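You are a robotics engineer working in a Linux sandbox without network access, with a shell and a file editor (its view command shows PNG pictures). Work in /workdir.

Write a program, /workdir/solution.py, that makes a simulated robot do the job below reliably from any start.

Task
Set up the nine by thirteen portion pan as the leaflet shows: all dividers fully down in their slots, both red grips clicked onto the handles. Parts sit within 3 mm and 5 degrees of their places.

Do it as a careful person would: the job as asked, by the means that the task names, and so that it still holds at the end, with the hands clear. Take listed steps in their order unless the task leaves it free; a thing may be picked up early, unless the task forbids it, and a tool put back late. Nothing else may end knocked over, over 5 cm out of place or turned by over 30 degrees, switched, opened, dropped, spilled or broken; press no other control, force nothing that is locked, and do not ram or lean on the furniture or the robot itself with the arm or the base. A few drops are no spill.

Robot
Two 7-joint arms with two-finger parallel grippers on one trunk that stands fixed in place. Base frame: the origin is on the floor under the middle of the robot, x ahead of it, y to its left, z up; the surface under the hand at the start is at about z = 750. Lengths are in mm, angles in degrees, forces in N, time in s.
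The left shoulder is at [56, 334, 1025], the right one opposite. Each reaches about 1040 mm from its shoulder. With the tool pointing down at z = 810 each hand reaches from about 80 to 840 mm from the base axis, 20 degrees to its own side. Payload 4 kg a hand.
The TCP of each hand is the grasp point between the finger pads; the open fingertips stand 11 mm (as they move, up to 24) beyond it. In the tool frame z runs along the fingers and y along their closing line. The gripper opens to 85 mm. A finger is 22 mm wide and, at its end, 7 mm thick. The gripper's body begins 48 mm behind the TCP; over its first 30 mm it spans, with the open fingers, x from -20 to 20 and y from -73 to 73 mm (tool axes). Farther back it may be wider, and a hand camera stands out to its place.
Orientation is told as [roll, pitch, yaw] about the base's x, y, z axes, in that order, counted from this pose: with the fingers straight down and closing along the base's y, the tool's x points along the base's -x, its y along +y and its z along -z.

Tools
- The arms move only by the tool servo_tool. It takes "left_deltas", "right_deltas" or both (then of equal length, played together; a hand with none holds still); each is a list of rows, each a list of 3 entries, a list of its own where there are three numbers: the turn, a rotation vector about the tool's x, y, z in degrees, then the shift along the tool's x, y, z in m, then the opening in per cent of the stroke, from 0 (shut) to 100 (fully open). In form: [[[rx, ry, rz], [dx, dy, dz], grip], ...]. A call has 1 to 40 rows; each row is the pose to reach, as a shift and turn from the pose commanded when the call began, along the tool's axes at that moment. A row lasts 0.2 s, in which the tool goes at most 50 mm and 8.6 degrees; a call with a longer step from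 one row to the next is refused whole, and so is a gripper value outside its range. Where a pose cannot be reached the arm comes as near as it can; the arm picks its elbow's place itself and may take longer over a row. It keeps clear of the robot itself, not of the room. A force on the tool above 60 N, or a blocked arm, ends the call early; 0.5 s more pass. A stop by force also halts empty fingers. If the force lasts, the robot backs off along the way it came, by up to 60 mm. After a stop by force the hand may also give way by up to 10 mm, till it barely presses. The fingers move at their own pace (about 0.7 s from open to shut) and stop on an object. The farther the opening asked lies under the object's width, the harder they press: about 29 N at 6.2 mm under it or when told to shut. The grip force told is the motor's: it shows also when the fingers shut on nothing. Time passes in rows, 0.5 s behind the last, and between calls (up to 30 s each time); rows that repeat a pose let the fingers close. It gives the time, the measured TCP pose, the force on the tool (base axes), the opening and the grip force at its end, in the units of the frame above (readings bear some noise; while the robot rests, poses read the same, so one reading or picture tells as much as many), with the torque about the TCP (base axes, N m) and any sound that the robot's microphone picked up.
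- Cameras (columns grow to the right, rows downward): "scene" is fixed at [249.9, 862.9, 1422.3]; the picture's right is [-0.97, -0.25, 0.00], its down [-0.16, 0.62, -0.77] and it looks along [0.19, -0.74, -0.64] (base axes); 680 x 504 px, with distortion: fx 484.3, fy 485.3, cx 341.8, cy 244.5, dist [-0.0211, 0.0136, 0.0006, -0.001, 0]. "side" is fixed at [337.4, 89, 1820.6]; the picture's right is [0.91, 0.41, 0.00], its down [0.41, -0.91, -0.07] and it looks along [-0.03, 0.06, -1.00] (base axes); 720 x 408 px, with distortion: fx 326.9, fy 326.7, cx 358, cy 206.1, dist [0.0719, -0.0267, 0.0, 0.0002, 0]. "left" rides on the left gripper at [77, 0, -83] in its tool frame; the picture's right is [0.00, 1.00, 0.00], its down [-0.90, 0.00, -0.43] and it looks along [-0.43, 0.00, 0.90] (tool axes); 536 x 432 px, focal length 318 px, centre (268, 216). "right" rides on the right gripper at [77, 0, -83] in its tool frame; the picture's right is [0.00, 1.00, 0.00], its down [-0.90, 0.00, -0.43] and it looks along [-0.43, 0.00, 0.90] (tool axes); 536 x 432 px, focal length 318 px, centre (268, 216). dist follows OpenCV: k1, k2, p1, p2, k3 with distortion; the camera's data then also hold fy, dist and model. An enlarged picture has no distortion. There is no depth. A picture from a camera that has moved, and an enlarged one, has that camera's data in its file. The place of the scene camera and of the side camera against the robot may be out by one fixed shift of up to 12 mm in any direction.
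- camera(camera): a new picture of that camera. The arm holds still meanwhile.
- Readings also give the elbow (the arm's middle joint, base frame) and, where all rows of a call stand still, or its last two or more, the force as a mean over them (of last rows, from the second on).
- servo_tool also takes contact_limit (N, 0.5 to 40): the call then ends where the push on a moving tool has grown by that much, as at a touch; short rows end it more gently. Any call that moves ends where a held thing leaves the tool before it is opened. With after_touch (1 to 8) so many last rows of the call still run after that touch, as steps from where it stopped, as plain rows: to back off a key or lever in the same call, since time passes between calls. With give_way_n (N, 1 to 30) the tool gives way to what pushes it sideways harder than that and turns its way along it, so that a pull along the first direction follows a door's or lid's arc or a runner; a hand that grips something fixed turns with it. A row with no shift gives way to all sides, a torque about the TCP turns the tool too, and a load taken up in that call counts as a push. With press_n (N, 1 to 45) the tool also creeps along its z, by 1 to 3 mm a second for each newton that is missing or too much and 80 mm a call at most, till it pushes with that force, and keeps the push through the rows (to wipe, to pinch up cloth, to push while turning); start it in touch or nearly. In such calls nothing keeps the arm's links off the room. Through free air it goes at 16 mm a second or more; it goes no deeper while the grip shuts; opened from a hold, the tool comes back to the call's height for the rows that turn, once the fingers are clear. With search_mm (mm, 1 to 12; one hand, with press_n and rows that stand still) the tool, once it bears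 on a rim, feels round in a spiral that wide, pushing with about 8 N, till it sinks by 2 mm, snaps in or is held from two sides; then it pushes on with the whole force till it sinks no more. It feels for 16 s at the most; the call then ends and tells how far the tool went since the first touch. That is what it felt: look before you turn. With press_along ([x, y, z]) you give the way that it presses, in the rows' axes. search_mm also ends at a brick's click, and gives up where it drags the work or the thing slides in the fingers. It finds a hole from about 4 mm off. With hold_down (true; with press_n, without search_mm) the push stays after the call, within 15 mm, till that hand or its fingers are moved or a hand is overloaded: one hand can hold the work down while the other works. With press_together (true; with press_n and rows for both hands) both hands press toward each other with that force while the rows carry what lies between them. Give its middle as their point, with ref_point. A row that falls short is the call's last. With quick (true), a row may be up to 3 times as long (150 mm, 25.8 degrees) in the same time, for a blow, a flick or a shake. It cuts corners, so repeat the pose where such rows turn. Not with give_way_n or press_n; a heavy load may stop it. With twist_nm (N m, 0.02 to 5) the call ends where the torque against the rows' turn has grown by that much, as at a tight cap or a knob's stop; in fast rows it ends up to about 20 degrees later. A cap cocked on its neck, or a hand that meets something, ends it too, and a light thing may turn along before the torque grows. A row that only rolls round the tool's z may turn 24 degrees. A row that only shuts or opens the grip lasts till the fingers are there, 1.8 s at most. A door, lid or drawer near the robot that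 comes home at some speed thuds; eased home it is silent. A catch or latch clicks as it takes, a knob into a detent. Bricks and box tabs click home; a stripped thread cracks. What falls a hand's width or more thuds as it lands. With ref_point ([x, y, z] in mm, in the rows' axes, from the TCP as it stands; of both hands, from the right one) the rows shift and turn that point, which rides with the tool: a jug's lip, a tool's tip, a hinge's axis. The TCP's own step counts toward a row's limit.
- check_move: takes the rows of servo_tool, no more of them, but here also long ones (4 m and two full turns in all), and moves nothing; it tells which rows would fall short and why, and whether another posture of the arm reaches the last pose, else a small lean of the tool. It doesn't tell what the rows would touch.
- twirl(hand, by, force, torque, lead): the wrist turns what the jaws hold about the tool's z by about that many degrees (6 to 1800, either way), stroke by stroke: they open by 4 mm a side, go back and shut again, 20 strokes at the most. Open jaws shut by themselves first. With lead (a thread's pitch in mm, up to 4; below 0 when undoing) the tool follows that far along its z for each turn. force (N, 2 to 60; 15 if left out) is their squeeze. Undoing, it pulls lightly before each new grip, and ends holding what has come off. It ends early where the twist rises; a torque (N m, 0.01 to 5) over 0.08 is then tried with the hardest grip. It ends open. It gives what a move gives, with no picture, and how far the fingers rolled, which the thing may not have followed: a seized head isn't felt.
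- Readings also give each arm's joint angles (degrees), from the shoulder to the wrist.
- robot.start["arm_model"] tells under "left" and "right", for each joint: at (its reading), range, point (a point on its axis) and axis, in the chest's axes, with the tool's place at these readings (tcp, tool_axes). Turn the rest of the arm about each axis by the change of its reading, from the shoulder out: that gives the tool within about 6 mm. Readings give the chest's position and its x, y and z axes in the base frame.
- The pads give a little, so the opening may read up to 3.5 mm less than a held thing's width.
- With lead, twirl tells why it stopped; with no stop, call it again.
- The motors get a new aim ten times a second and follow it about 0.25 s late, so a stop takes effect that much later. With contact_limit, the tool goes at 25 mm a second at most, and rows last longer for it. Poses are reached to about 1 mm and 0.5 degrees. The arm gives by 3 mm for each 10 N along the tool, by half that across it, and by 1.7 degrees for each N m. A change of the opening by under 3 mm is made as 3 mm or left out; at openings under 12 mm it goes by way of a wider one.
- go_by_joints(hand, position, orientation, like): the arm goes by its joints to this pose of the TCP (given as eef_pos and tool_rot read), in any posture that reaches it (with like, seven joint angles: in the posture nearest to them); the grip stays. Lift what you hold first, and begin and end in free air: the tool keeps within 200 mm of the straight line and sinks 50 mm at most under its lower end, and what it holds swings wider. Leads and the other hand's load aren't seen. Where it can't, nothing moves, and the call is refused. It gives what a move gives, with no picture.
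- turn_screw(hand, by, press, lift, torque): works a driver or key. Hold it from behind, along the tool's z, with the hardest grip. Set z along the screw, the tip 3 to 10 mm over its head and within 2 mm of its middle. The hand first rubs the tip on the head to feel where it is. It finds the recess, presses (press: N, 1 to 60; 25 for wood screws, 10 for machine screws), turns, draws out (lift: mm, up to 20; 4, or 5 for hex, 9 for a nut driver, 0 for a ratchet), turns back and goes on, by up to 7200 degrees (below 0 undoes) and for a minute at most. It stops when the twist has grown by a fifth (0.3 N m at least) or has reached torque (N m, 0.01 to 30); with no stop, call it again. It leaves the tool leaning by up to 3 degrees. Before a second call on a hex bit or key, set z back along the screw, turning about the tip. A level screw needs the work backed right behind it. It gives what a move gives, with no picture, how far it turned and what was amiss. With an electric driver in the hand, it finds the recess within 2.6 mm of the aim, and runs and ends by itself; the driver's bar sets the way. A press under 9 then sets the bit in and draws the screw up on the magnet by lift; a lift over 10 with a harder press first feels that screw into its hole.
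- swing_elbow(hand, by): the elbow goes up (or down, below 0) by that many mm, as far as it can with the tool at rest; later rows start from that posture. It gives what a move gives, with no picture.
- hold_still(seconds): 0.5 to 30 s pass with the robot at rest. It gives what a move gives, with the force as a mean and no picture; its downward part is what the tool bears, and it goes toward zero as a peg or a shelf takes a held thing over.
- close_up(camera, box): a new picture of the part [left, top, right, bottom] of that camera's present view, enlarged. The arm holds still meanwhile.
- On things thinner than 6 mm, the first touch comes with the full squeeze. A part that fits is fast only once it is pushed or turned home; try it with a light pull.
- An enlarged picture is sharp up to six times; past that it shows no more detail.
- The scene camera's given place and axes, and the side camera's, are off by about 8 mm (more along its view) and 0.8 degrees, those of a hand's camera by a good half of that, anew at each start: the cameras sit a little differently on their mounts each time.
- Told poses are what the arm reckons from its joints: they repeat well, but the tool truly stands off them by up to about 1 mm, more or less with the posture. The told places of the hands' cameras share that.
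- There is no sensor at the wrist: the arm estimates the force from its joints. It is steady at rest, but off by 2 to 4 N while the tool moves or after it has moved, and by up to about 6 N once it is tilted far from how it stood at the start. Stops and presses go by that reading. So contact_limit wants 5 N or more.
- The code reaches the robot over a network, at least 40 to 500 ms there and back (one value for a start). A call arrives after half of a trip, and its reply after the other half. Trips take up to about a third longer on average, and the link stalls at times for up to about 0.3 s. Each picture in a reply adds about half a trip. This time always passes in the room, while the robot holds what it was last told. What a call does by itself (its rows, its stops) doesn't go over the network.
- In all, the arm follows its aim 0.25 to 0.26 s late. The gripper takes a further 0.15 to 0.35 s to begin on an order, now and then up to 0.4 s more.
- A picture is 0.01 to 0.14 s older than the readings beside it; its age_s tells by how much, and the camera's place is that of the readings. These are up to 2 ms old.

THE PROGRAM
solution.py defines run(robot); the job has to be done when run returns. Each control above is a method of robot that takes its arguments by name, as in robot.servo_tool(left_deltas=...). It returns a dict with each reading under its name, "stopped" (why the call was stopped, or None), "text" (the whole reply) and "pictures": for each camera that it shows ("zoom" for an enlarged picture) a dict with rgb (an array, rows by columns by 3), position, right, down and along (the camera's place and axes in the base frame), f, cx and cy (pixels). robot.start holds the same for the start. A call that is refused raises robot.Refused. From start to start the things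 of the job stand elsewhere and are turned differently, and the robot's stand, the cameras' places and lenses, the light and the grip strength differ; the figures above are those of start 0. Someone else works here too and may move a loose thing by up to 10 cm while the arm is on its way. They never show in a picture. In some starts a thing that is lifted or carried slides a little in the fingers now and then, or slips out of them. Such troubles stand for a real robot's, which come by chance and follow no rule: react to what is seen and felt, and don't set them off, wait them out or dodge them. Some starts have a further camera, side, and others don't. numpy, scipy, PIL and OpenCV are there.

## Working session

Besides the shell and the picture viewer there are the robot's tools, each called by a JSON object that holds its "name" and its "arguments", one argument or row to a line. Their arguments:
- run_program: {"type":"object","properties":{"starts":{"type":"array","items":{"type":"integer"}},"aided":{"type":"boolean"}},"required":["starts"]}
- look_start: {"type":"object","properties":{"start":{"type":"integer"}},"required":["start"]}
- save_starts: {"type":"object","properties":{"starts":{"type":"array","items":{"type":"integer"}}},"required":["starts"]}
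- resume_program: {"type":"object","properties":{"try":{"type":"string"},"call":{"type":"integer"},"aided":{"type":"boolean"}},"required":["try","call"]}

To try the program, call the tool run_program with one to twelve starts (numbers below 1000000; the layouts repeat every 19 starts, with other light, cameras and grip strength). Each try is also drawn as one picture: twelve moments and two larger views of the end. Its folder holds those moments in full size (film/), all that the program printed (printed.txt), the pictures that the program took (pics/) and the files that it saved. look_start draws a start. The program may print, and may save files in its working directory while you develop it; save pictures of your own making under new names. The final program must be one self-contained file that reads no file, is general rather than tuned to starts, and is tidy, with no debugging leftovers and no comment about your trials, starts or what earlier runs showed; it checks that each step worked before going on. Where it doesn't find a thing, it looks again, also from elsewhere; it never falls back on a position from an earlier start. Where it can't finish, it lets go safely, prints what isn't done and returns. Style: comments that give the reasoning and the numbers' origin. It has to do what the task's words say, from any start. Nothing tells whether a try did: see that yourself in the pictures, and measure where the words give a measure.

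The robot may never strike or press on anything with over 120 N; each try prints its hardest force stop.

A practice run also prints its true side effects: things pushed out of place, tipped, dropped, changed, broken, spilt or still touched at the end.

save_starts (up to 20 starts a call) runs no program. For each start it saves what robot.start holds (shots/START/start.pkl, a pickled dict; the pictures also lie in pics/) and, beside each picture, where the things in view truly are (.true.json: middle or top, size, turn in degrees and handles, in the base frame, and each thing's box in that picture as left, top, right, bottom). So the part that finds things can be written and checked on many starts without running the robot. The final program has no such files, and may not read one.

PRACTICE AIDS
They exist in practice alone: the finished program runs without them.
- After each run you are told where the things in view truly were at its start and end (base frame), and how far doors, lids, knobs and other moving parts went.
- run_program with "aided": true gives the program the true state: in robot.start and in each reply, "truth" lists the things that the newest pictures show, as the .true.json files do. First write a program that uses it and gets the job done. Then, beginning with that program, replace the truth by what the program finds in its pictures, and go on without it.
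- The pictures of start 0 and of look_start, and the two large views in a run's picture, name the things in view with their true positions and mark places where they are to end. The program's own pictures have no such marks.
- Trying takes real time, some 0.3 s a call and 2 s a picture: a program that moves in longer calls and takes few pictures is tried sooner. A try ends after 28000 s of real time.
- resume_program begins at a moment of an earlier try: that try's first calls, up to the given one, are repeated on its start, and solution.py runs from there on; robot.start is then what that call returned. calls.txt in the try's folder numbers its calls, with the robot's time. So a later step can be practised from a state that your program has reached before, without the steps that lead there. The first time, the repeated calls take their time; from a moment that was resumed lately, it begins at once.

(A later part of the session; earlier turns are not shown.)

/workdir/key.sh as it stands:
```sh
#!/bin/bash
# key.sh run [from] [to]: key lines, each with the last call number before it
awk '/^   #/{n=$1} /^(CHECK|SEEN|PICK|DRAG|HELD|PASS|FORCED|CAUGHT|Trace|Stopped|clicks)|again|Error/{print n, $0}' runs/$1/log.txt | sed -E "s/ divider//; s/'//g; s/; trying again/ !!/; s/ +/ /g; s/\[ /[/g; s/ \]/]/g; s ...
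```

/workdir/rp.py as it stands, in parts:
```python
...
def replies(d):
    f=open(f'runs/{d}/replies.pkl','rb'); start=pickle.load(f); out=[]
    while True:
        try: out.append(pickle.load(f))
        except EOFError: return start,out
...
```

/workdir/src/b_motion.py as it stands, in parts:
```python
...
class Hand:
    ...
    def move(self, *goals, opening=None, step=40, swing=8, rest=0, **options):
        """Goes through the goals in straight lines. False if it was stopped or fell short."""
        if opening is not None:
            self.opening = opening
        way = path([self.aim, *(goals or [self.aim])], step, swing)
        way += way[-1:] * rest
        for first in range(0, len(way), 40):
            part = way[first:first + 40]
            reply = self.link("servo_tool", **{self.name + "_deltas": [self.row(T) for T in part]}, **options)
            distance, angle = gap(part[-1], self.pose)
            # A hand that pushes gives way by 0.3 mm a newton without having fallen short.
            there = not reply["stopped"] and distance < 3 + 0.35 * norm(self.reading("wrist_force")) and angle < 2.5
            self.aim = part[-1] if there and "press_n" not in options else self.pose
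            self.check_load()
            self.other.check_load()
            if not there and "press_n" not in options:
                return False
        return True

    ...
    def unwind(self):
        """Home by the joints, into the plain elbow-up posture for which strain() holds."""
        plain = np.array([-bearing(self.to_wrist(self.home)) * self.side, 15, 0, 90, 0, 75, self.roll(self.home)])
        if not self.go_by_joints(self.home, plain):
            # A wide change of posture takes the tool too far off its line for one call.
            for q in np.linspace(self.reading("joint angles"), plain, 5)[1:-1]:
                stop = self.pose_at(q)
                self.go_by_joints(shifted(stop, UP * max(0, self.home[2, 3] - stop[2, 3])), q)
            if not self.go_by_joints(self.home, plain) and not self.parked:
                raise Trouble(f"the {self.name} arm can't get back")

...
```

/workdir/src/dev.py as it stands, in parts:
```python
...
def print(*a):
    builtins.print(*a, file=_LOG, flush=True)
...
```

```bash
cd /workdir && python - <<'E'
from rp import *
import re,glob,collections
C=collections.Counter()
for d in sorted(glob.glob('runs/01[1-5]_*')):
    s,R=replies(d[5:])
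    for r in R:
        if r[0]=='refused' or r[1] not in('servo_tool','go_by_joints'): continue
        for l in r[3]['text'].split('\n'):
            if not l.startswith(('left','right','chest','time_s')):
                C[(r[1][:2],'press' if 'press_n' in r[2] else '',re.sub(r'-?\d+(\.\d+)?','N',l).replace('right','left')[:420], bool(r[3]['stopped']))]+=1
for k,n in C.most_common(): print(n,k)
E
for s in 108 109 110 112; do echo "== $s"; ./key.sh 015_start$s | grep -v -E "clicks|CHECK|FORCED" | grep -v -E "(SEEN|PICK) grip.*(tilt 0|roll 0 along 0 lean 0 depth 16.5 skew 0)"; done
```

```text
393 ('se', '', "stopped in row N (left hand): the force on the tool changed by as much as was asked; the commanded pose now lies on the row's line, as far along as the tool got", True)
34 ('se', '', 'stops so far: N, the hardest at N N', False)
33 ('se', '', 'stopped in row N (left hand): the held thing left the tool; the commanded pose is now the measured one', True)
27 ('se', '', 'heard: snap', False)
8 ('se', 'press', 'stopped in row N (left hand): the held thing left the tool; the commanded pose is now the measured one', True)
5 ('se', '', 'stops so far: N, the hardest at N N', True)
4 ('se', 'press', 'stops so far: N, the hardest at N N', False)
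4 ('se', '', 'heard: snap', True)
2 ('se', '', 'heard: thud', False)
2 ('se', '', 'stopped in row N (left hand): the force on the tool passed its limit at N N (the readings are from after the stop); the commanded pose is now the measured one', True)
1 ('se', '', 'heard: thud', True)
1 ('se', '', 'heard: pop', False)
== 108
#43 a long slipped out of the left hand !!
#61 SEEN long [-57.1 159.8 51.7] x [-0.9 0.4 0.2] z [-0.4 -0.8 -0.4] 0.73 err [-1 -1 -1] tilt 116
#61 PICK long left [588.4 302.3 813.7] {roll 90 along 0 lean 0 depth 11 skew 0}
#77 HELD [-0.3 -0.9 0.4] [1.2 0.3 0.3] 0.78 err [0 0 -1] tilt 59
#77 PASS right {roll 0 along -94 lean 25 depth 25 skew 15}
#85 the left hand did not get to [595. 174. 938.] !!
#100 HELD [-1.7 -1.2 -16.9] [-0.6 7. -0.1] 0.58 err [0 -1 -2] tilt 8
#244 a short slipped out of the left hand !!
#263 SEEN short [-86.5 -190.9 1.8] x [-1. -0. -0.] z [-0. 1. 0.] 0.77 err [0 0 1] tilt 90
#263 DRAG right [-0. 28. 0.] 0 [-32. -0.1 0.]
#286 SEEN short [-115.3 -190.6 2.1] x [-1. -0. 0.] z [-0. 1. -0.] 0.78 err [-1 -1 1] tilt 90
#286 PICK short right [530.1 -48.6 764.1] {roll -90 along 26 lean 35 depth 2 skew 0}
#303 HELD [0.1 -1.5 -2.4] [-0.2 -0.3 -0.2] 0.62 err [0 -1 -2] tilt 45
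#303 PASS left {roll 0 along -21 lean 0 depth 25 skew 0}
#386 a short slipped out of the right hand !!
#404 SEEN short [-60.2 -205.2 24.2] x [-1. 0. -0.] z [-0. 0.1 1.] 0.56 err [-1 0 1] tilt 5
#421 SEEN short [-57.7 -204.6 21.9] x [1. -0. 0.] z [-0. 0. 1.] 0.55 err [0 1 -1] tilt 5
#421 PICK short left [586.2 -62.5 783.9] {roll 0 along -21 lean 0 depth 25 skew 0}
#474 CAUGHT True 2.8380022346106744
#516 CAUGHT True -3.0107929078251456
#592 a grip slipped out of the left hand !!
#611 the fingers missed the grip !!
#621 PICK grip left [483.7 308.9 769.3] {roll 0 along -12 lean 10 depth 16.5 skew 0}
== 109
#112 a long slipped out of the left hand !!
#131 SEEN long [-46. 191.2 51.8] x [0.7 -0.7 0.1] z [0.7 0.7 -0.] 0.78 err [0 1 -1] tilt 94
#131 PICK long left [548. 386.1 813.8] {roll 0 along -47 lean 15 depth 25 skew 45}
#141 the long is not where it was in the fingers !!
#155 HELD [-1.6 0.6 11.8] [-1. -13.5 -0.1] 0.62 err [1 2 1] tilt 13
#170 CAUGHT True -1.5241945132828911
#268 a short slipped out of the left hand !!
#287 SEEN short [-108.6 -305.9 30.1] x [1. 0. -0.] z [0. 0. 1.] 0.6 err [0 3 -1] tilt 5
#304 SEEN short [-106.4 -306. 29.5] x [-1. -0. -0.] z [-0. 0. 1.] 0.56 err [1 3 -1] tilt 5
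#304 PICK short left [491.6 -111.5 791.5] {roll 0 along -21 lean 0 depth 25 skew 0}
#401 CAUGHT False -0.3095906105532499
#437 a short slipped out of the right hand !!
#455 SEEN short [-68. -302.6 30.] x [-1. -0. -0.] z [-0. -0.1 1.] 0.54 err [0 2 -1] tilt 6
#533 a grip slipped out of the left hand !!
#545 SEEN grip [-92.8 130.6 60.2] x [-0.7 0.7 0.] z [0.1 0. 1.] 0.77 err [0 0 -2] tilt 4
== 110
#117 a long slipped out of the left hand !!
#139 SEEN long [-61.8 288.9 20.9] x [-1. 0.2 0.] z [-0.2 -1. 0.] 0.79 err [1 0 -2] tilt 90
#139 PICK long left [396.8 359.8 782.9] {roll 0 along 125 lean 0 depth 15 skew 30}
#324 a short slipped out of the right hand !!
#346 SEEN short [-105.7 -375.2 24.5] x [1. -0. 0.] z [0. 0.7 0.7] 0.57 err [3 -1 -1] tilt 44
#346 PICK short right [347.6 -304. 786.5] {roll 0 along 21 lean 0 depth 25 skew 0}
#388 a short slipped out of the right hand !!
#408 SEEN short [-67.9 -276.6 19.8] x [-1. 0.1 -0.1] z [0.1 1. 0.] 0.85 err [2 0 0] tilt 90
#408 PICK short right [385.9 -205.3 781.8] {roll -90 along 0 lean -12 depth 11 skew 0}
#425 HELD [0.9 -1.7 -1.] [1.6 -0.1 -0.2] 0.59 err [2 0 -2] tilt 46
#425 PASS left {roll 0 along 36 lean 0 depth 25 skew 0}
#509 a grip slipped out of the left hand !!
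#523 SEEN grip [-148.1 37.8 7.8] x [0.2 -1. 0.] z [-1. -0.2 0.1] 0.78 err [1 -1 -2] tilt 101
#533 SEEN grip [-147.6 38.3 10.7] x [0.2 -1. 0.] z [-1. -0.2 0.] 0.76 err [2 -1 1] tilt 101
#533 PICK grip right [308.6 109.4 772.7] {roll -90 along -34 lean -10 depth 11 skew 15}
#535 the grip is no longer where it was !!
#547 SEEN grip [-161.4 133.4 7.4] x [-0.2 1. -0.] z [-1. -0.2 0.1] 0.78 err [1 -1 -3] tilt 101
#558 SEEN grip [-159.6 134.5 10.7] x [-0.2 1. -0.] z [-1. -0.2 -0.1] 0.96 err [2 -1 1] tilt 101
#558 PICK grip right [296.6 205.4 772.7] {roll 90 along 34 lean -10 depth 16.5 skew 0}
#558 the other arm is in the way of the right one !!
#571 SEEN grip [-161.6 133.5 7.6] x [-0.2 1. -0.] z [-1. -0.2 0.1] 0.8 err [1 -1 -2] tilt 101
#581 SEEN grip [-159.4 134.5 10.7] x [-0.2 1. -0.] z [-0.9 -0.2 -0.3] 0.95 err [2 -1 1] tilt 101
#581 PICK grip right [296.9 205.3 772.7] {roll 90 along -34 lean 10 depth 11 skew 0}
#598 HELD [1.3 1.8 -1.8] [-7.6 -0.5 1.5] 0.77 err [2 -1 -2] tilt 47
#598 PASS left {roll 0 along 0 lean 0 depth 16.5 skew 0}
== 112
#75 a long slipped out of the left hand !!
#93 SEEN long [-50.7 308.2 22.6] x [-1. 0. -0.] z [0. 1. 0.] 0.75 err [1 0 0] tilt 90
#93 PICK long left [547.4 402.4 784.6] {roll 180 along 125 lean 0 depth 15 skew 45}
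#111 HELD [-0.3 0. -0.9] [0.5 -0.4 -0.1] 0.79 err [1 1 0] tilt 90
#111 PASS right {roll 0 along -14 lean 0 depth 25 skew 15}
#133 CAUGHT True -2.5986203326241566
#200 a short slipped out of the left hand !!
#220 SEEN short [-97. -189.3 48.9] x [0.9 0.5 0.2] z [-0.5 0.9 0.2] 0.8 err [2 1 0] tilt 78
#238 SEEN short [-95.2 -191.2 48.5] x [-0.9 -0.4 -0.2] z [-0.5 0.9 0.2] 0.75 err [2 0 0] tilt 78
#238 PICK short left [500. -96.8 810.5] {roll 0 along 36 lean 0 depth 25 skew -30}
#246 the short is caught under something !!
#270 SEEN short [-95.4 -187.8 47.6] x [-0.7 -0.7 -0.3] z [-0.7 0.7 0.2] 0.82 err [3 1 0] tilt 77
#287 SEEN short [-94.4 -189.4 47.7] x [-0.7 -0.7 -0.3] z [-0.7 0.7 0.2] 0.76 err [2 0 0] tilt 77
#287 PICK short left [501.2 -95.1 809.7] {roll 0 along 28.6 lean 0 depth 25 skew -30}
#295 the short is caught under something !!
#314 SEEN short [-98.7 -189.5 47.5] x [0.7 0.7 0.2] z [-0.7 0.7 0.2] 0.82 err [2 1 1] tilt 77
#332 SEEN short [-97.2 -191.4 47.2] x [0.7 0.7 0.2] z [-0.7 0.7 0.2] 0.76 err [2 0 0] tilt 77
#332 PICK short left [498.1 -97.2 809.2] {roll 0 along -36 lean -20 depth 25 skew 15}
#373 a short slipped out of the right hand !!
#392 SEEN short [-105.6 -248.7 22.6] x [-1. -0. 0.] z [-0. 1. 0.] 0.86 err [2 0 0] tilt 90
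#392 PICK short right [491.6 -155.5 784.6] {roll 0 along 28.6 lean 10 depth 15 skew -45}
#472 a short slipped out of the right hand !!
#491 SEEN short [-87.1 -286.9 28.9] x [-1. -0. 0.] z [0. 0. 1.] 0.6 err [2 0 -2] tilt 0
#491 PICK short right [510.2 -193.4 790.9] {roll 0 along 21 lean 0 depth 25 skew 0}
#614 a grip slipped out of the right hand !!
#626 SEEN grip [-78.9 -206.6 39.2] x [-0.7 -0.2 -0.7] z [0.6 -0.8 -0.3] 0.93 err [2 1 -1] tilt 107
#626 PICK grip right [518.7 -113.1 801.2] {roll 90 along -34 lean -30 depth 16.5 skew 0}
#643 HELD [0. 0.3 -2.3] [-5. -0.1 -0.7] 0.62 err [1 0 -2] tilt 45
#643 PASS left {roll 0 along 0 lean 10 depth 16.5 skew 0}
```

```bash
cd /workdir && wc -l src/*.py && cat build.sh && cat src/a_head.py src/a_parts.py src/b_motion.py
```

```text
   111 src/a_head.py
   142 src/a_parts.py
   279 src/b_motion.py
   227 src/c_view.py
   171 src/d_plates.py
    82 src/d_seek.py
    47 src/dev.py
   128 src/e_grips.py
   282 src/f_plan.py
   608 src/g_job.py
    16 src/x_data.py
    17 src/x_dump.py
    25 src/x_force.py
     9 src/x_loop.py
    56 src/x_pinch.py
  2200 total
#!/bin/bash
# build.sh [extra dev files]
cd /workdir/src; P=$(ls a_head.py a_parts.py b_motion.py c_view.py d_plates.py d_seek.py e_*.py f_*.py g_*.py 2>/dev/null)
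if [ "$1" = final ]; then cat $P | grep -v "# DEV$" > ../solution.py; else cat $P "$@" dev.py > ../solution.py; fi
cd ..; python -m py_compile solution.py && wc -l solution.py
"""Sets up the portion pan: three long dividers, six short ones, two red grips.

Lengths are in mm, angles in degrees, poses are 4 x 4 matrices in the base frame.
"""
import copy
import functools
import itertools

import cv2
import numpy as np
from scipy import ndimage
from scipy.optimize import least_squares
from scipy.spatial import ConvexHull, cKDTree
from scipy.spatial.transform import Rotation

X, Y, UP = np.eye(3)


class Trouble(Exception):
    """A step did not work out."""


class Dropped(Trouble):
    """The fingers have lost what they held."""

    def __init__(self, message, hand):
        super().__init__(message)
        self.hand = hand


# ---------------------------------------------------------------- geometry

def turn(vector):
    """Rotation matrix of a rotation vector in degrees."""
    return cv2.Rodrigues(np.radians(np.asarray(vector, float)))[0]


def turn_vector(R):
    return Rotation.from_matrix(R).as_rotvec(degrees=True)


def frame(p=(0, 0, 0), R=np.eye(3)):
    T = np.eye(4)
    T[:3, :3], T[:3, 3] = R, p
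    return T


def level(p, yaw):
    """Pose of a thing that stands level, turned by yaw."""
    return frame(p, turn(UP * yaw))


def inv(T):
    return frame(-T[:3, :3].T @ T[:3, 3], T[:3, :3].T)


def put(T, points):
    return np.asarray(points, float) @ T[:3, :3].T + T[:3, 3]


def shifted(T, by):
    """T moved along the base's axes."""
    return frame(T[:3, 3] + by, T[:3, :3])


def nudged(T, d):
    """T moved by d[:3] along and turned by d[3:] about its own axes."""
    return T @ frame(d[:3], turn(d[3:6]))


def gap(A, B):
    """Distance and angle between two poses."""
    return norm(A[:3, 3] - B[:3, 3]), norm(turn_vector(A[:3, :3].T @ B[:3, :3]))


def norm(v):
    return np.linalg.norm(v, axis=-1)


def unit(v):
    return v / np.maximum(norm(v), 1e-9)[..., None]


def wrap(angle, period=360):
    return (angle + period / 2) % period - period / 2


def bearing(v):
    return np.degrees(np.arctan2(v[..., 1], v[..., 0]))

def tilt(direction):
    """Angle of a unit vector from straight down."""
    return np.degrees(np.arccos(np.clip(-direction[..., 2], -1, 1)))


def grid(*axes):
    return np.array(list(itertools.product(*axes)), float)


def span(low, high, step):
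    return np.arange(low, high + step / 2, step)


def both(*values):
    """The values and their negatives."""
    return sorted({s * v for v in values for s in (-1, 1)})


HALF_TURN = level([0, 0, 0], 180)


# ---------------------------------------------------------------- the gripper

TOOL_DOWN = np.diag([-1.0, 1.0, -1.0])  # the tool's axes at roll, pitch, yaw = 0
CAMERA_LEAN = 25.5                      # from the tool's z towards the fingers
CAMERA = frame([77, 0, -83], turn(-Y * CAMERA_LEAN) @ turn(UP * 90))  # right, down, along; in the tool's frame
PICTURE, FOCAL = np.array([536.0, 432.0]), 318.0
STROKE = 85.0
FINGER_HALF = 11.0


def pointing(yaw, lean=0):
    """Tool axes: fingers down, then leaned towards the camera's side."""
    return turn(UP * yaw) @ turn(Y * lean) @ TOOL_DOWN


def tip_length(width):
    """How far the fingertips stand beyond the TCP (felt on the board at these openings)."""
    return np.interp(width, [0, 16, 30, 46, 56, 66, 85], [24, 24.4, 23.7, 21.6, 19.7, 17.6, 11])


def gripper_pieces(width):
    """The gripper as convex pieces (corner points, tool frame), measured in its camera's pictures."""
    tip, y = tip_length(width), width / 2
    shapes = [(FINGER_HALF, [(y, tip), (y + 7, tip), (y + 9, tip - 30), (y + 13, tip - 38), (y, tip - 38)]),
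              (14, [(y, tip - 38), (y + 13, tip - 36), (y + 32, tip - 47), (y + 32, tip - 58), (y, tip - 52)]),
              (20, [(y + 1, tip - 42), (y + 14, tip - 42), (y + 32, tip - 55), (73, -68), (73, -95), (5, -95)])]
    pieces = [np.array([[s * x, side * a, b] for a, b in outline for s in (-1, 1)])
              for x, outline in shapes for side in (-1, 1)]
    return pieces + [grid((-22, 22), (-40, 40), (-80, -48)),      # palm
                     grid((-45, 45), (-45, 45), (-310, -78)),     # body and wrist
                     grid((-80, 80), (-45, 45), (-230, -105)),    # what stands out from them
                     grid((45, 102), (-20, 20), (-125, -74))]     # the camera


@functools.lru_cache(None)
def gripper_skin(width):
    """Points all over the gripper, closest on the fingers."""
    skin = []
    for piece, apart in zip(gripper_pieces(width), [3, 3, 4, 4, 5, 5, 5, 14, 14, 6]):
        for a, b, c in piece[ConvexHull(piece).simplices]:
            shares = np.linspace(0, 1, int(norm(np.array([b - a, c - a])).max() / apart * 1.5) + 2)
            uv = grid(shares, shares)
            points = a + uv[uv.sum(1) < 1.001] @ [b - a, c - a]
            skin.append(np.c_[points, np.floor(points / apart), np.full(len(points), apart)])
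    skin = np.concatenate(skin)
    thinned = skin[np.unique(skin[:, 3:], axis=0, return_index=True)[1], :3]
    return np.concatenate([thinned] + gripper_pieces(width))


# ---------------------------------------------------------------- the parts
# Sizes as measured in the hand cameras' pictures and by touch.

TABLE_Z = 750.0
BOARD_Z = TABLE_Z + 12
# The pan's frame lies on the board, under the pan's middle, with y from handle to handle.
RIM = np.array([116.0, 166.5])    # half sizes of the middle line of its 3 mm wall
RIM_TOP, PAN_FLOOR = 54.0, 4.0
HANDLE_Y, HANDLE_Z, HANDLE_HALF = 200.0, 46.5, 50.0
# A part's frame lies in its middle, with x along it and z to the side that ends on top.
HALF_HEIGHT, HALF_THICK = 23.0, 1.0
RACK_TOP = BOARD_Z + 54           # top edge of a divider that stands in its rack
LONG_AT = (np.arange(3) - 1) * 229 / 4      # the slots divide the inside evenly
SHORT_AT = (np.arange(6) - 2.5) * 330 / 7


class Hold:
    """A way to hold a part; pose is the tool's in the part's frame.

    roll is the side that the fingers come from (0: its top), along their place on it,
    lean their slant lengthwise, and depth how far past that side the tips reach.
    """

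    def __init__(self, size, roll, along, lean, facing, depth, width=None):
        self.roll, self.along, self.lean, self.depth = roll, along, lean, depth
        across, towards = size[[2, 1]] if roll % 180 else size[[1, 2]]
        self.width = 2 * across if width is None else width
        self.pinch = self.width > 40  # a divider from edge to edge
        self.shallow = self.pinch and depth < 3  # and off what it lies flat on
        self.opening = self.width + (10 if self.pinch else 14)
        self.closed = self.width - 9 if self.pinch else 0  # the full squeeze needs 6.2 mm
        side, R = turn(X * roll), pointing(180 if facing > 0 else 0, lean)
        corner = R[:, 0] * FINGER_HALF * np.sign(np.round(R[2, 0], 3))  # from a tip's lower corner to its middle
        tips = np.array([along, 0, towards - depth]) + corner * [self.shallow, 0, 1]
        self.pose = frame(side @ (tips - R[:, 2] * tip_length(self.width)), side @ R)
        self.middle = side @ [along, 0, towards - depth / 2]  # of what the pads cover


class Kind:
    """One sort of part: its half sizes, its places in the pan's frame, and the ways to hold it."""

    def __init__(self, name, size, slots, holds):
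        self.name, self.size, self.half, self.slots = name, np.array(size), size[0], slots
        self.corners = grid(*[(-v, v) for v in size])
        # Points all through it, short of its sides by what a measured pose may be off.
        self.cloud = grid(*[np.linspace(-v, v, int(v / 1.5) + 1) for v in np.maximum(self.size - 2.5, 0)])
        self.holds = [Hold(self.size, *row) for rows in holds for row in itertools.product(*rows)]


class Divider(Kind):
    def __init__(self, name, length, notches, notch_side, slots, pitch, places):
        a, h = length / 2, HALF_HEIGHT
        super().__init__(name, (a, HALF_THICK, h), slots, [
            ((0, 180), places, (-20, -10, 0, 5, 10, 15, 20, 25, 35), (1, -1), (25, 15)),
            ((90, -90), both(0, 6, 12, 18, 26, 36, 50), both(0, 12, 24), (1, -1), [11]),
            # Flat fingertips slide over a 2 mm edge; their corners hold it, the better the more they lean.
            ((90, -90), both(0, 6, 12, 18, 26, 36, 50), both(15, 25, 35), (1, -1), [2])])
        self.pitch = pitch  # in its rack
        corners = [(-a + 3, h), (-a, h - 3), (-a, 3 - h), (3 - a, -h),
                   (a - 3, -h), (a, 3 - h), (a, h - 3), (a - 3, h)]
        for at in notches[::-1]:  # 3.2 wide, half the height deep, with a 9.5 wide mouth
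            corners += [(at + 4.75, h), (at + 1.6, h - 5), (at + 1.6, 0),
                        (at - 1.6, 0), (at - 1.6, h - 5), (at - 4.75, h)]
        points, outward = [], []
        for (x0, z0), (x1, z1) in zip(corners, corners[1:] + corners[:1]):
            size = np.hypot(x1 - x0, z1 - z0)
            # The few edges across the divider are sampled closely: only they fix it lengthwise.
            count = int(size / (6 if z0 == z1 else 2.5))
            for share in (np.arange(count) + 0.5) / max(count, 1):
                points.append([x0 + share * (x1 - x0), 0, (z0 + share * (z1 - z0)) * notch_side])
                outward.append([(z1 - z0) / size, 0, (x0 - x1) / size * notch_side])
        self.points, self.outward = np.array(points), np.array(outward)
        self.lengthwise = np.abs(self.outward[:, 0]) < 0.01


# The slots are listed from far to near as seen from the rack, so nothing is carried over a filled one.
LONG = Divider("long divider", 328, SHORT_AT, 1,
               [level([x, 0, PAN_FLOOR + HALF_HEIGHT], 90) for x in LONG_AT[::-1]],
               40, both(0, 14, 30, 47, 62, 94, 125))
SHORT = Divider("short divider", 227, LONG_AT, -1,
                [level([0, y, PAN_FLOOR + HALF_HEIGHT], 0) for y in SHORT_AT[::-1]],
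                30, both(0, 12, 21, 28.6, 36, 57, 80))
# Clicked on, a grip's middle is 3.5 mm over the handle's wire.
GRIP = Kind("grip", (45, 10, 9.5), [level([0, y, HANDLE_Z + 3.5], 0) for y in both(HANDLE_Y)],
            [((0, 90, 180, -90), both(0, 12, 22, 34), both(0, 10, 20, 30, 45), (1, -1), (16.5, 11))])
# Its section as three convex pieces (y, z): the rounded back and the channel's two lips.
GRIP_PIECES = [np.array([[x, y, z] for y, z in section for x in (-45, 45)]) for section in (
    [(-10, 1.2), (10, 1.2), (9, 6.5), (5, 9.5), (-5, 9.5), (-9, 6.5)],
    [(-10, -9.5), (-4.8, -9.5), (-3.3, -7), (-3.3, 8), (-9, 6.5), (-10, 1.2)],
    [(10, -9.5), (4.8, -9.5), (3.3, -7), (3.3, 8), (9, 6.5), (10, 1.2)])]
# Where the channel is open: the way it faces, and its corners.
GRIP_MOUTHS = [(s * X, grid([45 * s], (-3.5, 3.5), (-9.5, 1.2))) for s in (-1, 1)] + [
    (-UP, grid((-45, 45), (-3.5, 3.5), [-9.5]))]


# ---------------------------------------------------------------- the arms

WRIST_BACK = 310.0                # from the TCP back to the wrist's middle (arm_model)
UPPER_ARM, FOREARM = 421.0, 314.0
SPAN = (275.0, 705.0)             # shoulder to wrist that the elbow's range allows with ease
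CARRY_Z = RACK_TOP + 25           # a load passes over all the parts, even if it sags in the fingers
TRAVEL_Z = RACK_TOP + 90          # empty fingers also pass over a part that lies askew
# Balls that enclose hand and wrist: x, y, z in the tool's frame, and radius.
HAND_BALLS = np.array([[0, 32, -5, 28], [0, -32, -5, 28], [0, 48, -65, 32], [0, -48, -65, 32], [77, 0, -95, 32],
                       [0, 0, -120, 62], [0, 0, -180, 70], [0, 0, -245, 55], [0, 0, -310, 55]], float)
HAND_CORNERS = np.concatenate(gripper_pieces(20))


def backed(T, by):
    """The tool's pose, drawn back along its fingers."""
    return T @ frame([0, 0, -by])


class Link:
    """Makes the calls and keeps the newest readings, which both hands share."""

    def __init__(self, robot):
        self.robot, self.reply = robot, robot.start
        self.clicks = 0

    def __call__(self, control, **arguments):
        try:
            reply = getattr(self.robot, control)(**arguments)
        except self.robot.Refused as refusal:
            raise Trouble(f"{control} was refused: {refusal}")
        if "left_eef_pos" in reply:
            self.reply = reply
        self.clicks += any("heard" in line and ("snap" in line or "click" in line)
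                           for line in reply["text"].splitlines())
        return reply


class Hand:
    def __init__(self, link, name):
        self.link, self.name = link, name
        self.side = 1 if name == "left" else -1
        self.shoulder = np.array([60.0, 330.0 * self.side, 1025.0])
        # Beside the work, before the hand's own shoulder, out of the other arm's way.
        self.home = frame([450, 450 * self.side, 1060], pointing(180))
        self.other = None
        self.offset = np.zeros(3)     # brings this arm's told places into line with the other's
        self.lens = np.zeros(7)       # the camera's mounting error, see View
        self.aim = self.pose          # the commanded pose, from which the rows count
        self.opening = STROKE         # the commanded opening
        self.load = None              # the kind of part in the fingers,
        self.hold = None              # how they hold it,
        self.held = None              # and its pose in the tool's frame

    def reading(self, name):
        return self.link.reply[f"{self.name}_{name}"]

    @property
    def pose(self):
        R = Rotation.from_euler("xyz", self.reading("tool_rot"), degrees=True).as_matrix()
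        return frame(self.reading("eef_pos") + self.offset, R @ TOOL_DOWN)

    @property
    def width(self):
        return self.reading("grip_width")

    # ---- reach; these take one pose or an array of poses

    def to_wrist(self, T):
        return T[..., :3, 3] - WRIST_BACK * T[..., :3, 2] - self.shoulder

    def to_elbow(self, T):
        """From the shoulder to the elbow, with the elbow up."""
        reach = self.to_wrist(T)
        size = norm(reach)[..., None]
        along = np.minimum((UPPER_ARM ** 2 - FOREARM ** 2 + size ** 2) / (2 * size), UPPER_ARM)
        square = unit(np.cross(np.cross(reach, UP), reach))
        return along * unit(reach) + np.sqrt(UPPER_ARM ** 2 - along ** 2) * square

    def roll(self, T):
        """About the last joint's angle; its range is +-175."""
        x, z = T[..., :3, 0], T[..., :3, 2]
        upright = x + x[..., 2:] / np.maximum(1 - z[..., 2:], 1e-3) * (z - UP)  # x, once z is swung straight down
        return wrap(180 + self.side * (bearing(self.to_wrist(T)) - bearing(-upright)))

    def bend(self, T):
        """The wrist's angle; below 0 it is bent backwards, and on the way there it may flip over."""
        upper, z = self.to_elbow(T), T[..., :3, 2]
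        fore = unit(self.to_wrist(T) - upper)
        inwards = (np.cross(np.cross(upper, fore), fore) * z).sum(-1)
        return np.copysign(np.degrees(np.arccos(np.clip((fore * z).sum(-1), -1, 1))), inwards + 1e-9)

    def strain(self, T):
        """By how much (mm or degrees) the pose is out of easy reach; 0 if it is not."""
        reach = norm(self.to_wrist(T))
        return np.max([0 * reach, SPAN[0] - reach, reach - SPAN[1], np.abs(self.bend(T)) - 108,
                       np.abs(self.roll(T)) - 150 + 0.4 * tilt(T[..., :3, 2])], 0)

    def balls(self, T=None):
        """Balls that enclose arm and load as they stand, or as they would at T."""
        pose = self.pose if T is None else T
        elbow = np.array(self.reading("elbow")) if T is None else self.shoulder + self.to_elbow(T)
        arm = np.r_[np.linspace(self.shoulder, elbow, 7), np.linspace(elbow, self.shoulder + self.to_wrist(pose), 6)]
        load = put(pose @ self.held, np.linspace(-X, X, 9) * self.load.half) if self.load else np.zeros((0, 3))
        return (np.r_[put(pose, HAND_BALLS[:, :3]), arm, load],
                np.r_[HAND_BALLS[:, 3], np.full(len(arm), 55), np.full(len(load), 25)])

    def room(self, poses, other_at=None):
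        """The least distance from the other arm over these poses."""
        theirs, their_radii = self.other.balls(other_at)
        return min((norm(mine[:, None] - theirs) - radii[:, None] - their_radii).min()
                   for mine, radii in map(self.balls, poses))

    # ---- moves

    def row(self, T):
        step = inv(self.aim) @ T
        return [turn_vector(step[:3, :3]).tolist(), (step[:3, 3] / 1000).tolist(),
                float(np.clip(self.opening / STROKE * 100, 0, 100))]

    def can_reach(self, way):
        rows = [self.row(T) for T in way[::-1][::len(way) // 30 + 1][::-1]]
        return "fall short" not in self.link("check_move", **{self.name + "_deltas": rows})["text"]

    def move(self, *goals, opening=None, step=40, swing=8, rest=0, **options):
        """Goes through the goals in straight lines. False if it was stopped or fell short."""
        if opening is not None:
            self.opening = opening
        way = path([self.aim, *(goals or [self.aim])], step, swing)
        way += way[-1:] * rest
        for first in range(0, len(way), 40):
            part = way[first:first + 40]
            reply = self.link("servo_tool", **{self.name + "_deltas": [self.row(T) for T in part]}, **options)
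            distance, angle = gap(part[-1], self.pose)
            # A hand that pushes gives way by 0.3 mm a newton without having fallen short.
            there = not reply["stopped"] and distance < 3 + 0.35 * norm(self.reading("wrist_force")) and angle < 2.5
            self.aim = part[-1] if there and "press_n" not in options else self.pose
            self.check_load()
            self.other.check_load()
            if not there and "press_n" not in options:
                return False
        return True

    def check_load(self):
        gone = f"({self.name} hand): the held thing left" in self.link.reply["text"]
        if self.load and (gone or self.width < (self.hold.width + self.hold.closed) / 2 - 0.2):
            name, self.load = self.load.name, None
            raise Dropped(f"a {name} slipped out of the {self.name} hand", self)

    def go(self, *goals, **options):
        """A move through free air, which has to arrive; a quick one may need a moment more."""
        if not self.move(*goals, **options):
            lagging = not self.link.reply["stopped"] and gap(goals[-1], self.pose)[0] < 40
            if not (lagging and self.move(goals[-1], step=10, swing=3, rest=2)):
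                raise Trouble(f"the {self.name} hand did not get to {np.round(goals[-1][:3, 3])}")

    def raised(self, T):
        """T, lifted till hand and load are clear of all that stands on the board."""
        corners = np.r_[HAND_CORNERS, put(self.held, self.load.corners)] if self.load else HAND_CORNERS
        return shifted(T, UP * max(0, (CARRY_Z if self.load else TRAVEL_Z) - put(T, corners)[:, 2].min()))

    def way_to(self, goal):
        """Up, across and down to the goal, with the wrist's roll inside its range."""
        stops = [self.raised(self.aim), self.raised(goal)]
        rolls = self.roll(np.array(stops[:1] + path(stops, 60, 20)))
        if np.abs(np.diff(rolls)).max() > 180:
            # The short way round crosses the joint's stop: go through the middle of its range.
            middle = (stops[0][:3, 3] + stops[1][:3, 3]) / 2
            ahead = bearing(middle - self.shoulder) + 180
            stops[1:1] = [frame(middle, pointing(ahead - self.side * 0.4 * roll)) for roll in rolls[[0, -1]]]
        way = [self.raised(T) for T in stops[:1] + path(stops, 29, 5.9)] + [goal]
        return [T for T, before in zip(way, [self.aim] + way) if max(gap(T, before)) > 0.01] or [goal]

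    def travel(self, goal, **options):
        if self.wound and not self.load:
            self.park()
        for hand in (self.other, self):
            if self.crowded(goal) and not hand.load:
                hand.park()
        if self.crowded(goal):
            raise Trouble(f"the other arm is in the way of the {self.name} one")
        self.go(*self.way_to(goal), **options)

    def visit(self, goal):
        """Takes the open hand to a place to look from; False if it can't get there."""
        try:
            self.travel(goal, opening=STROKE, rest=1)
        except Dropped:
            raise
        except Trouble:
            self.park()
            return False
        return True

    def crowded(self, goal):
        """Whether the way leads too near the other arm; the robot doesn't keep the two apart."""
        return self.room(self.way_to(goal)) < min(20, self.room([self.aim]) - 5)

    @property
    def wound(self):
        """Close to the shoulder the first and third joints wind against each other, towards their stops."""
        q = self.reading("joint angles")
        return q[1] < 0 or abs(q[0]) > 100 or abs(q[2]) > 85 or abs(q[4]) > 110

    @property
    def parked(self):
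        return gap(self.aim, self.home)[0] < 5

    def park(self):
        if not self.parked:
            if self.crowded(self.home):
                # Draw back along the fingers and outwards before turning.
                self.move(self.raised(shifted(backed(self.aim, 40), Y * self.side * 100)))
            self.move(*self.way_to(self.home))
        if not self.parked or (self.wound and not self.load):
            self.unwind()

    def unwind(self):
        """Home by the joints, into the plain elbow-up posture for which strain() holds."""
        plain = np.array([-bearing(self.to_wrist(self.home)) * self.side, 15, 0, 90, 0, 75, self.roll(self.home)])
        if not self.go_by_joints(self.home, plain):
            # A wide change of posture takes the tool too far off its line for one call.
            for q in np.linspace(self.reading("joint angles"), plain, 5)[1:-1]:
                stop = self.pose_at(q)
                self.go_by_joints(shifted(stop, UP * max(0, self.home[2, 3] - stop[2, 3])), q)
            if not self.go_by_joints(self.home, plain) and not self.parked:
                raise Trouble(f"the {self.name} arm can't get back")

    def go_by_joints(self, goal, like):
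        try:
            self.link("go_by_joints", hand=self.name, position=(goal[:3, 3] - self.offset).tolist(), like=like.tolist(),
                      orientation=Rotation.from_matrix(goal[:3, :3] @ TOOL_DOWN).as_euler("xyz", degrees=True).tolist())
        except Trouble:
            return False
        self.aim = goal if max(gap(goal, self.pose)) < 3 else self.pose
        self.check_load()
        return self.aim is goal

    def pose_at(self, q):
        """The tool's pose at these joint angles."""
        model = self.link.robot.start["arm_model"][self.name]
        T = frame(UP * self.shoulder[2])
        for by, point, axis in zip(q - model["at"], np.array(model["point"]), np.array(model["axis"])):
            T = T @ frame(point, turn(axis * by)) @ frame(-point)
        return T @ frame(model["tcp"], np.transpose(model["tool_axes"]))

    # ---- pictures

    def picture(self):
        return View(self.link("camera", camera=self.name)["pictures"][self.name], self)

    def close_up(self, points):
        """An enlarged picture of these points."""
        local = put(inv(self.pose @ CAMERA), points)
        pixels = PICTURE / 2 + FOCAL * local[:, :2] / np.maximum(local[:, 2:], 1)
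        shape = PICTURE / PICTURE[1]
        half = np.clip((np.ptp(pixels, axis=0) / shape).max(), PICTURE[1] / 5, PICTURE[1]) / 2 * shape
        middle = np.clip((pixels.max(0) + pixels.min(0)) / 2, half, PICTURE - half)
        box = [int(v) for v in np.r_[middle - half, middle + half]]
        return View(self.link("close_up", camera=self.name, box=box)["pictures"]["zoom"], self)


def path(stops, step, swing):
    """Poses along straight lines through the stops, at most step mm and swing degrees apart."""
    poses = []
    for start, goal in zip(stops, stops[1:]):
        distance, angle = gap(start, goal)
        count = int(max(1, np.ceil(distance / step), np.ceil(angle / swing)))
        by = turn_vector(start[:3, :3].T @ goal[:3, :3])
        poses += [frame(start[:3, 3] + (goal[:3, 3] - start[:3, 3]) * k / count,
                        start[:3, :3] @ turn(by * k / count)) for k in range(1, count + 1)]
    return poses


def eye_pose(position, yaw, lean=0):
    """Tool pose with the camera at the position, looking lean degrees from straight down."""
    R = pointing(yaw, CAMERA_LEAN - lean)
    return frame(position - R @ CAMERA[:3, 3], R)
```

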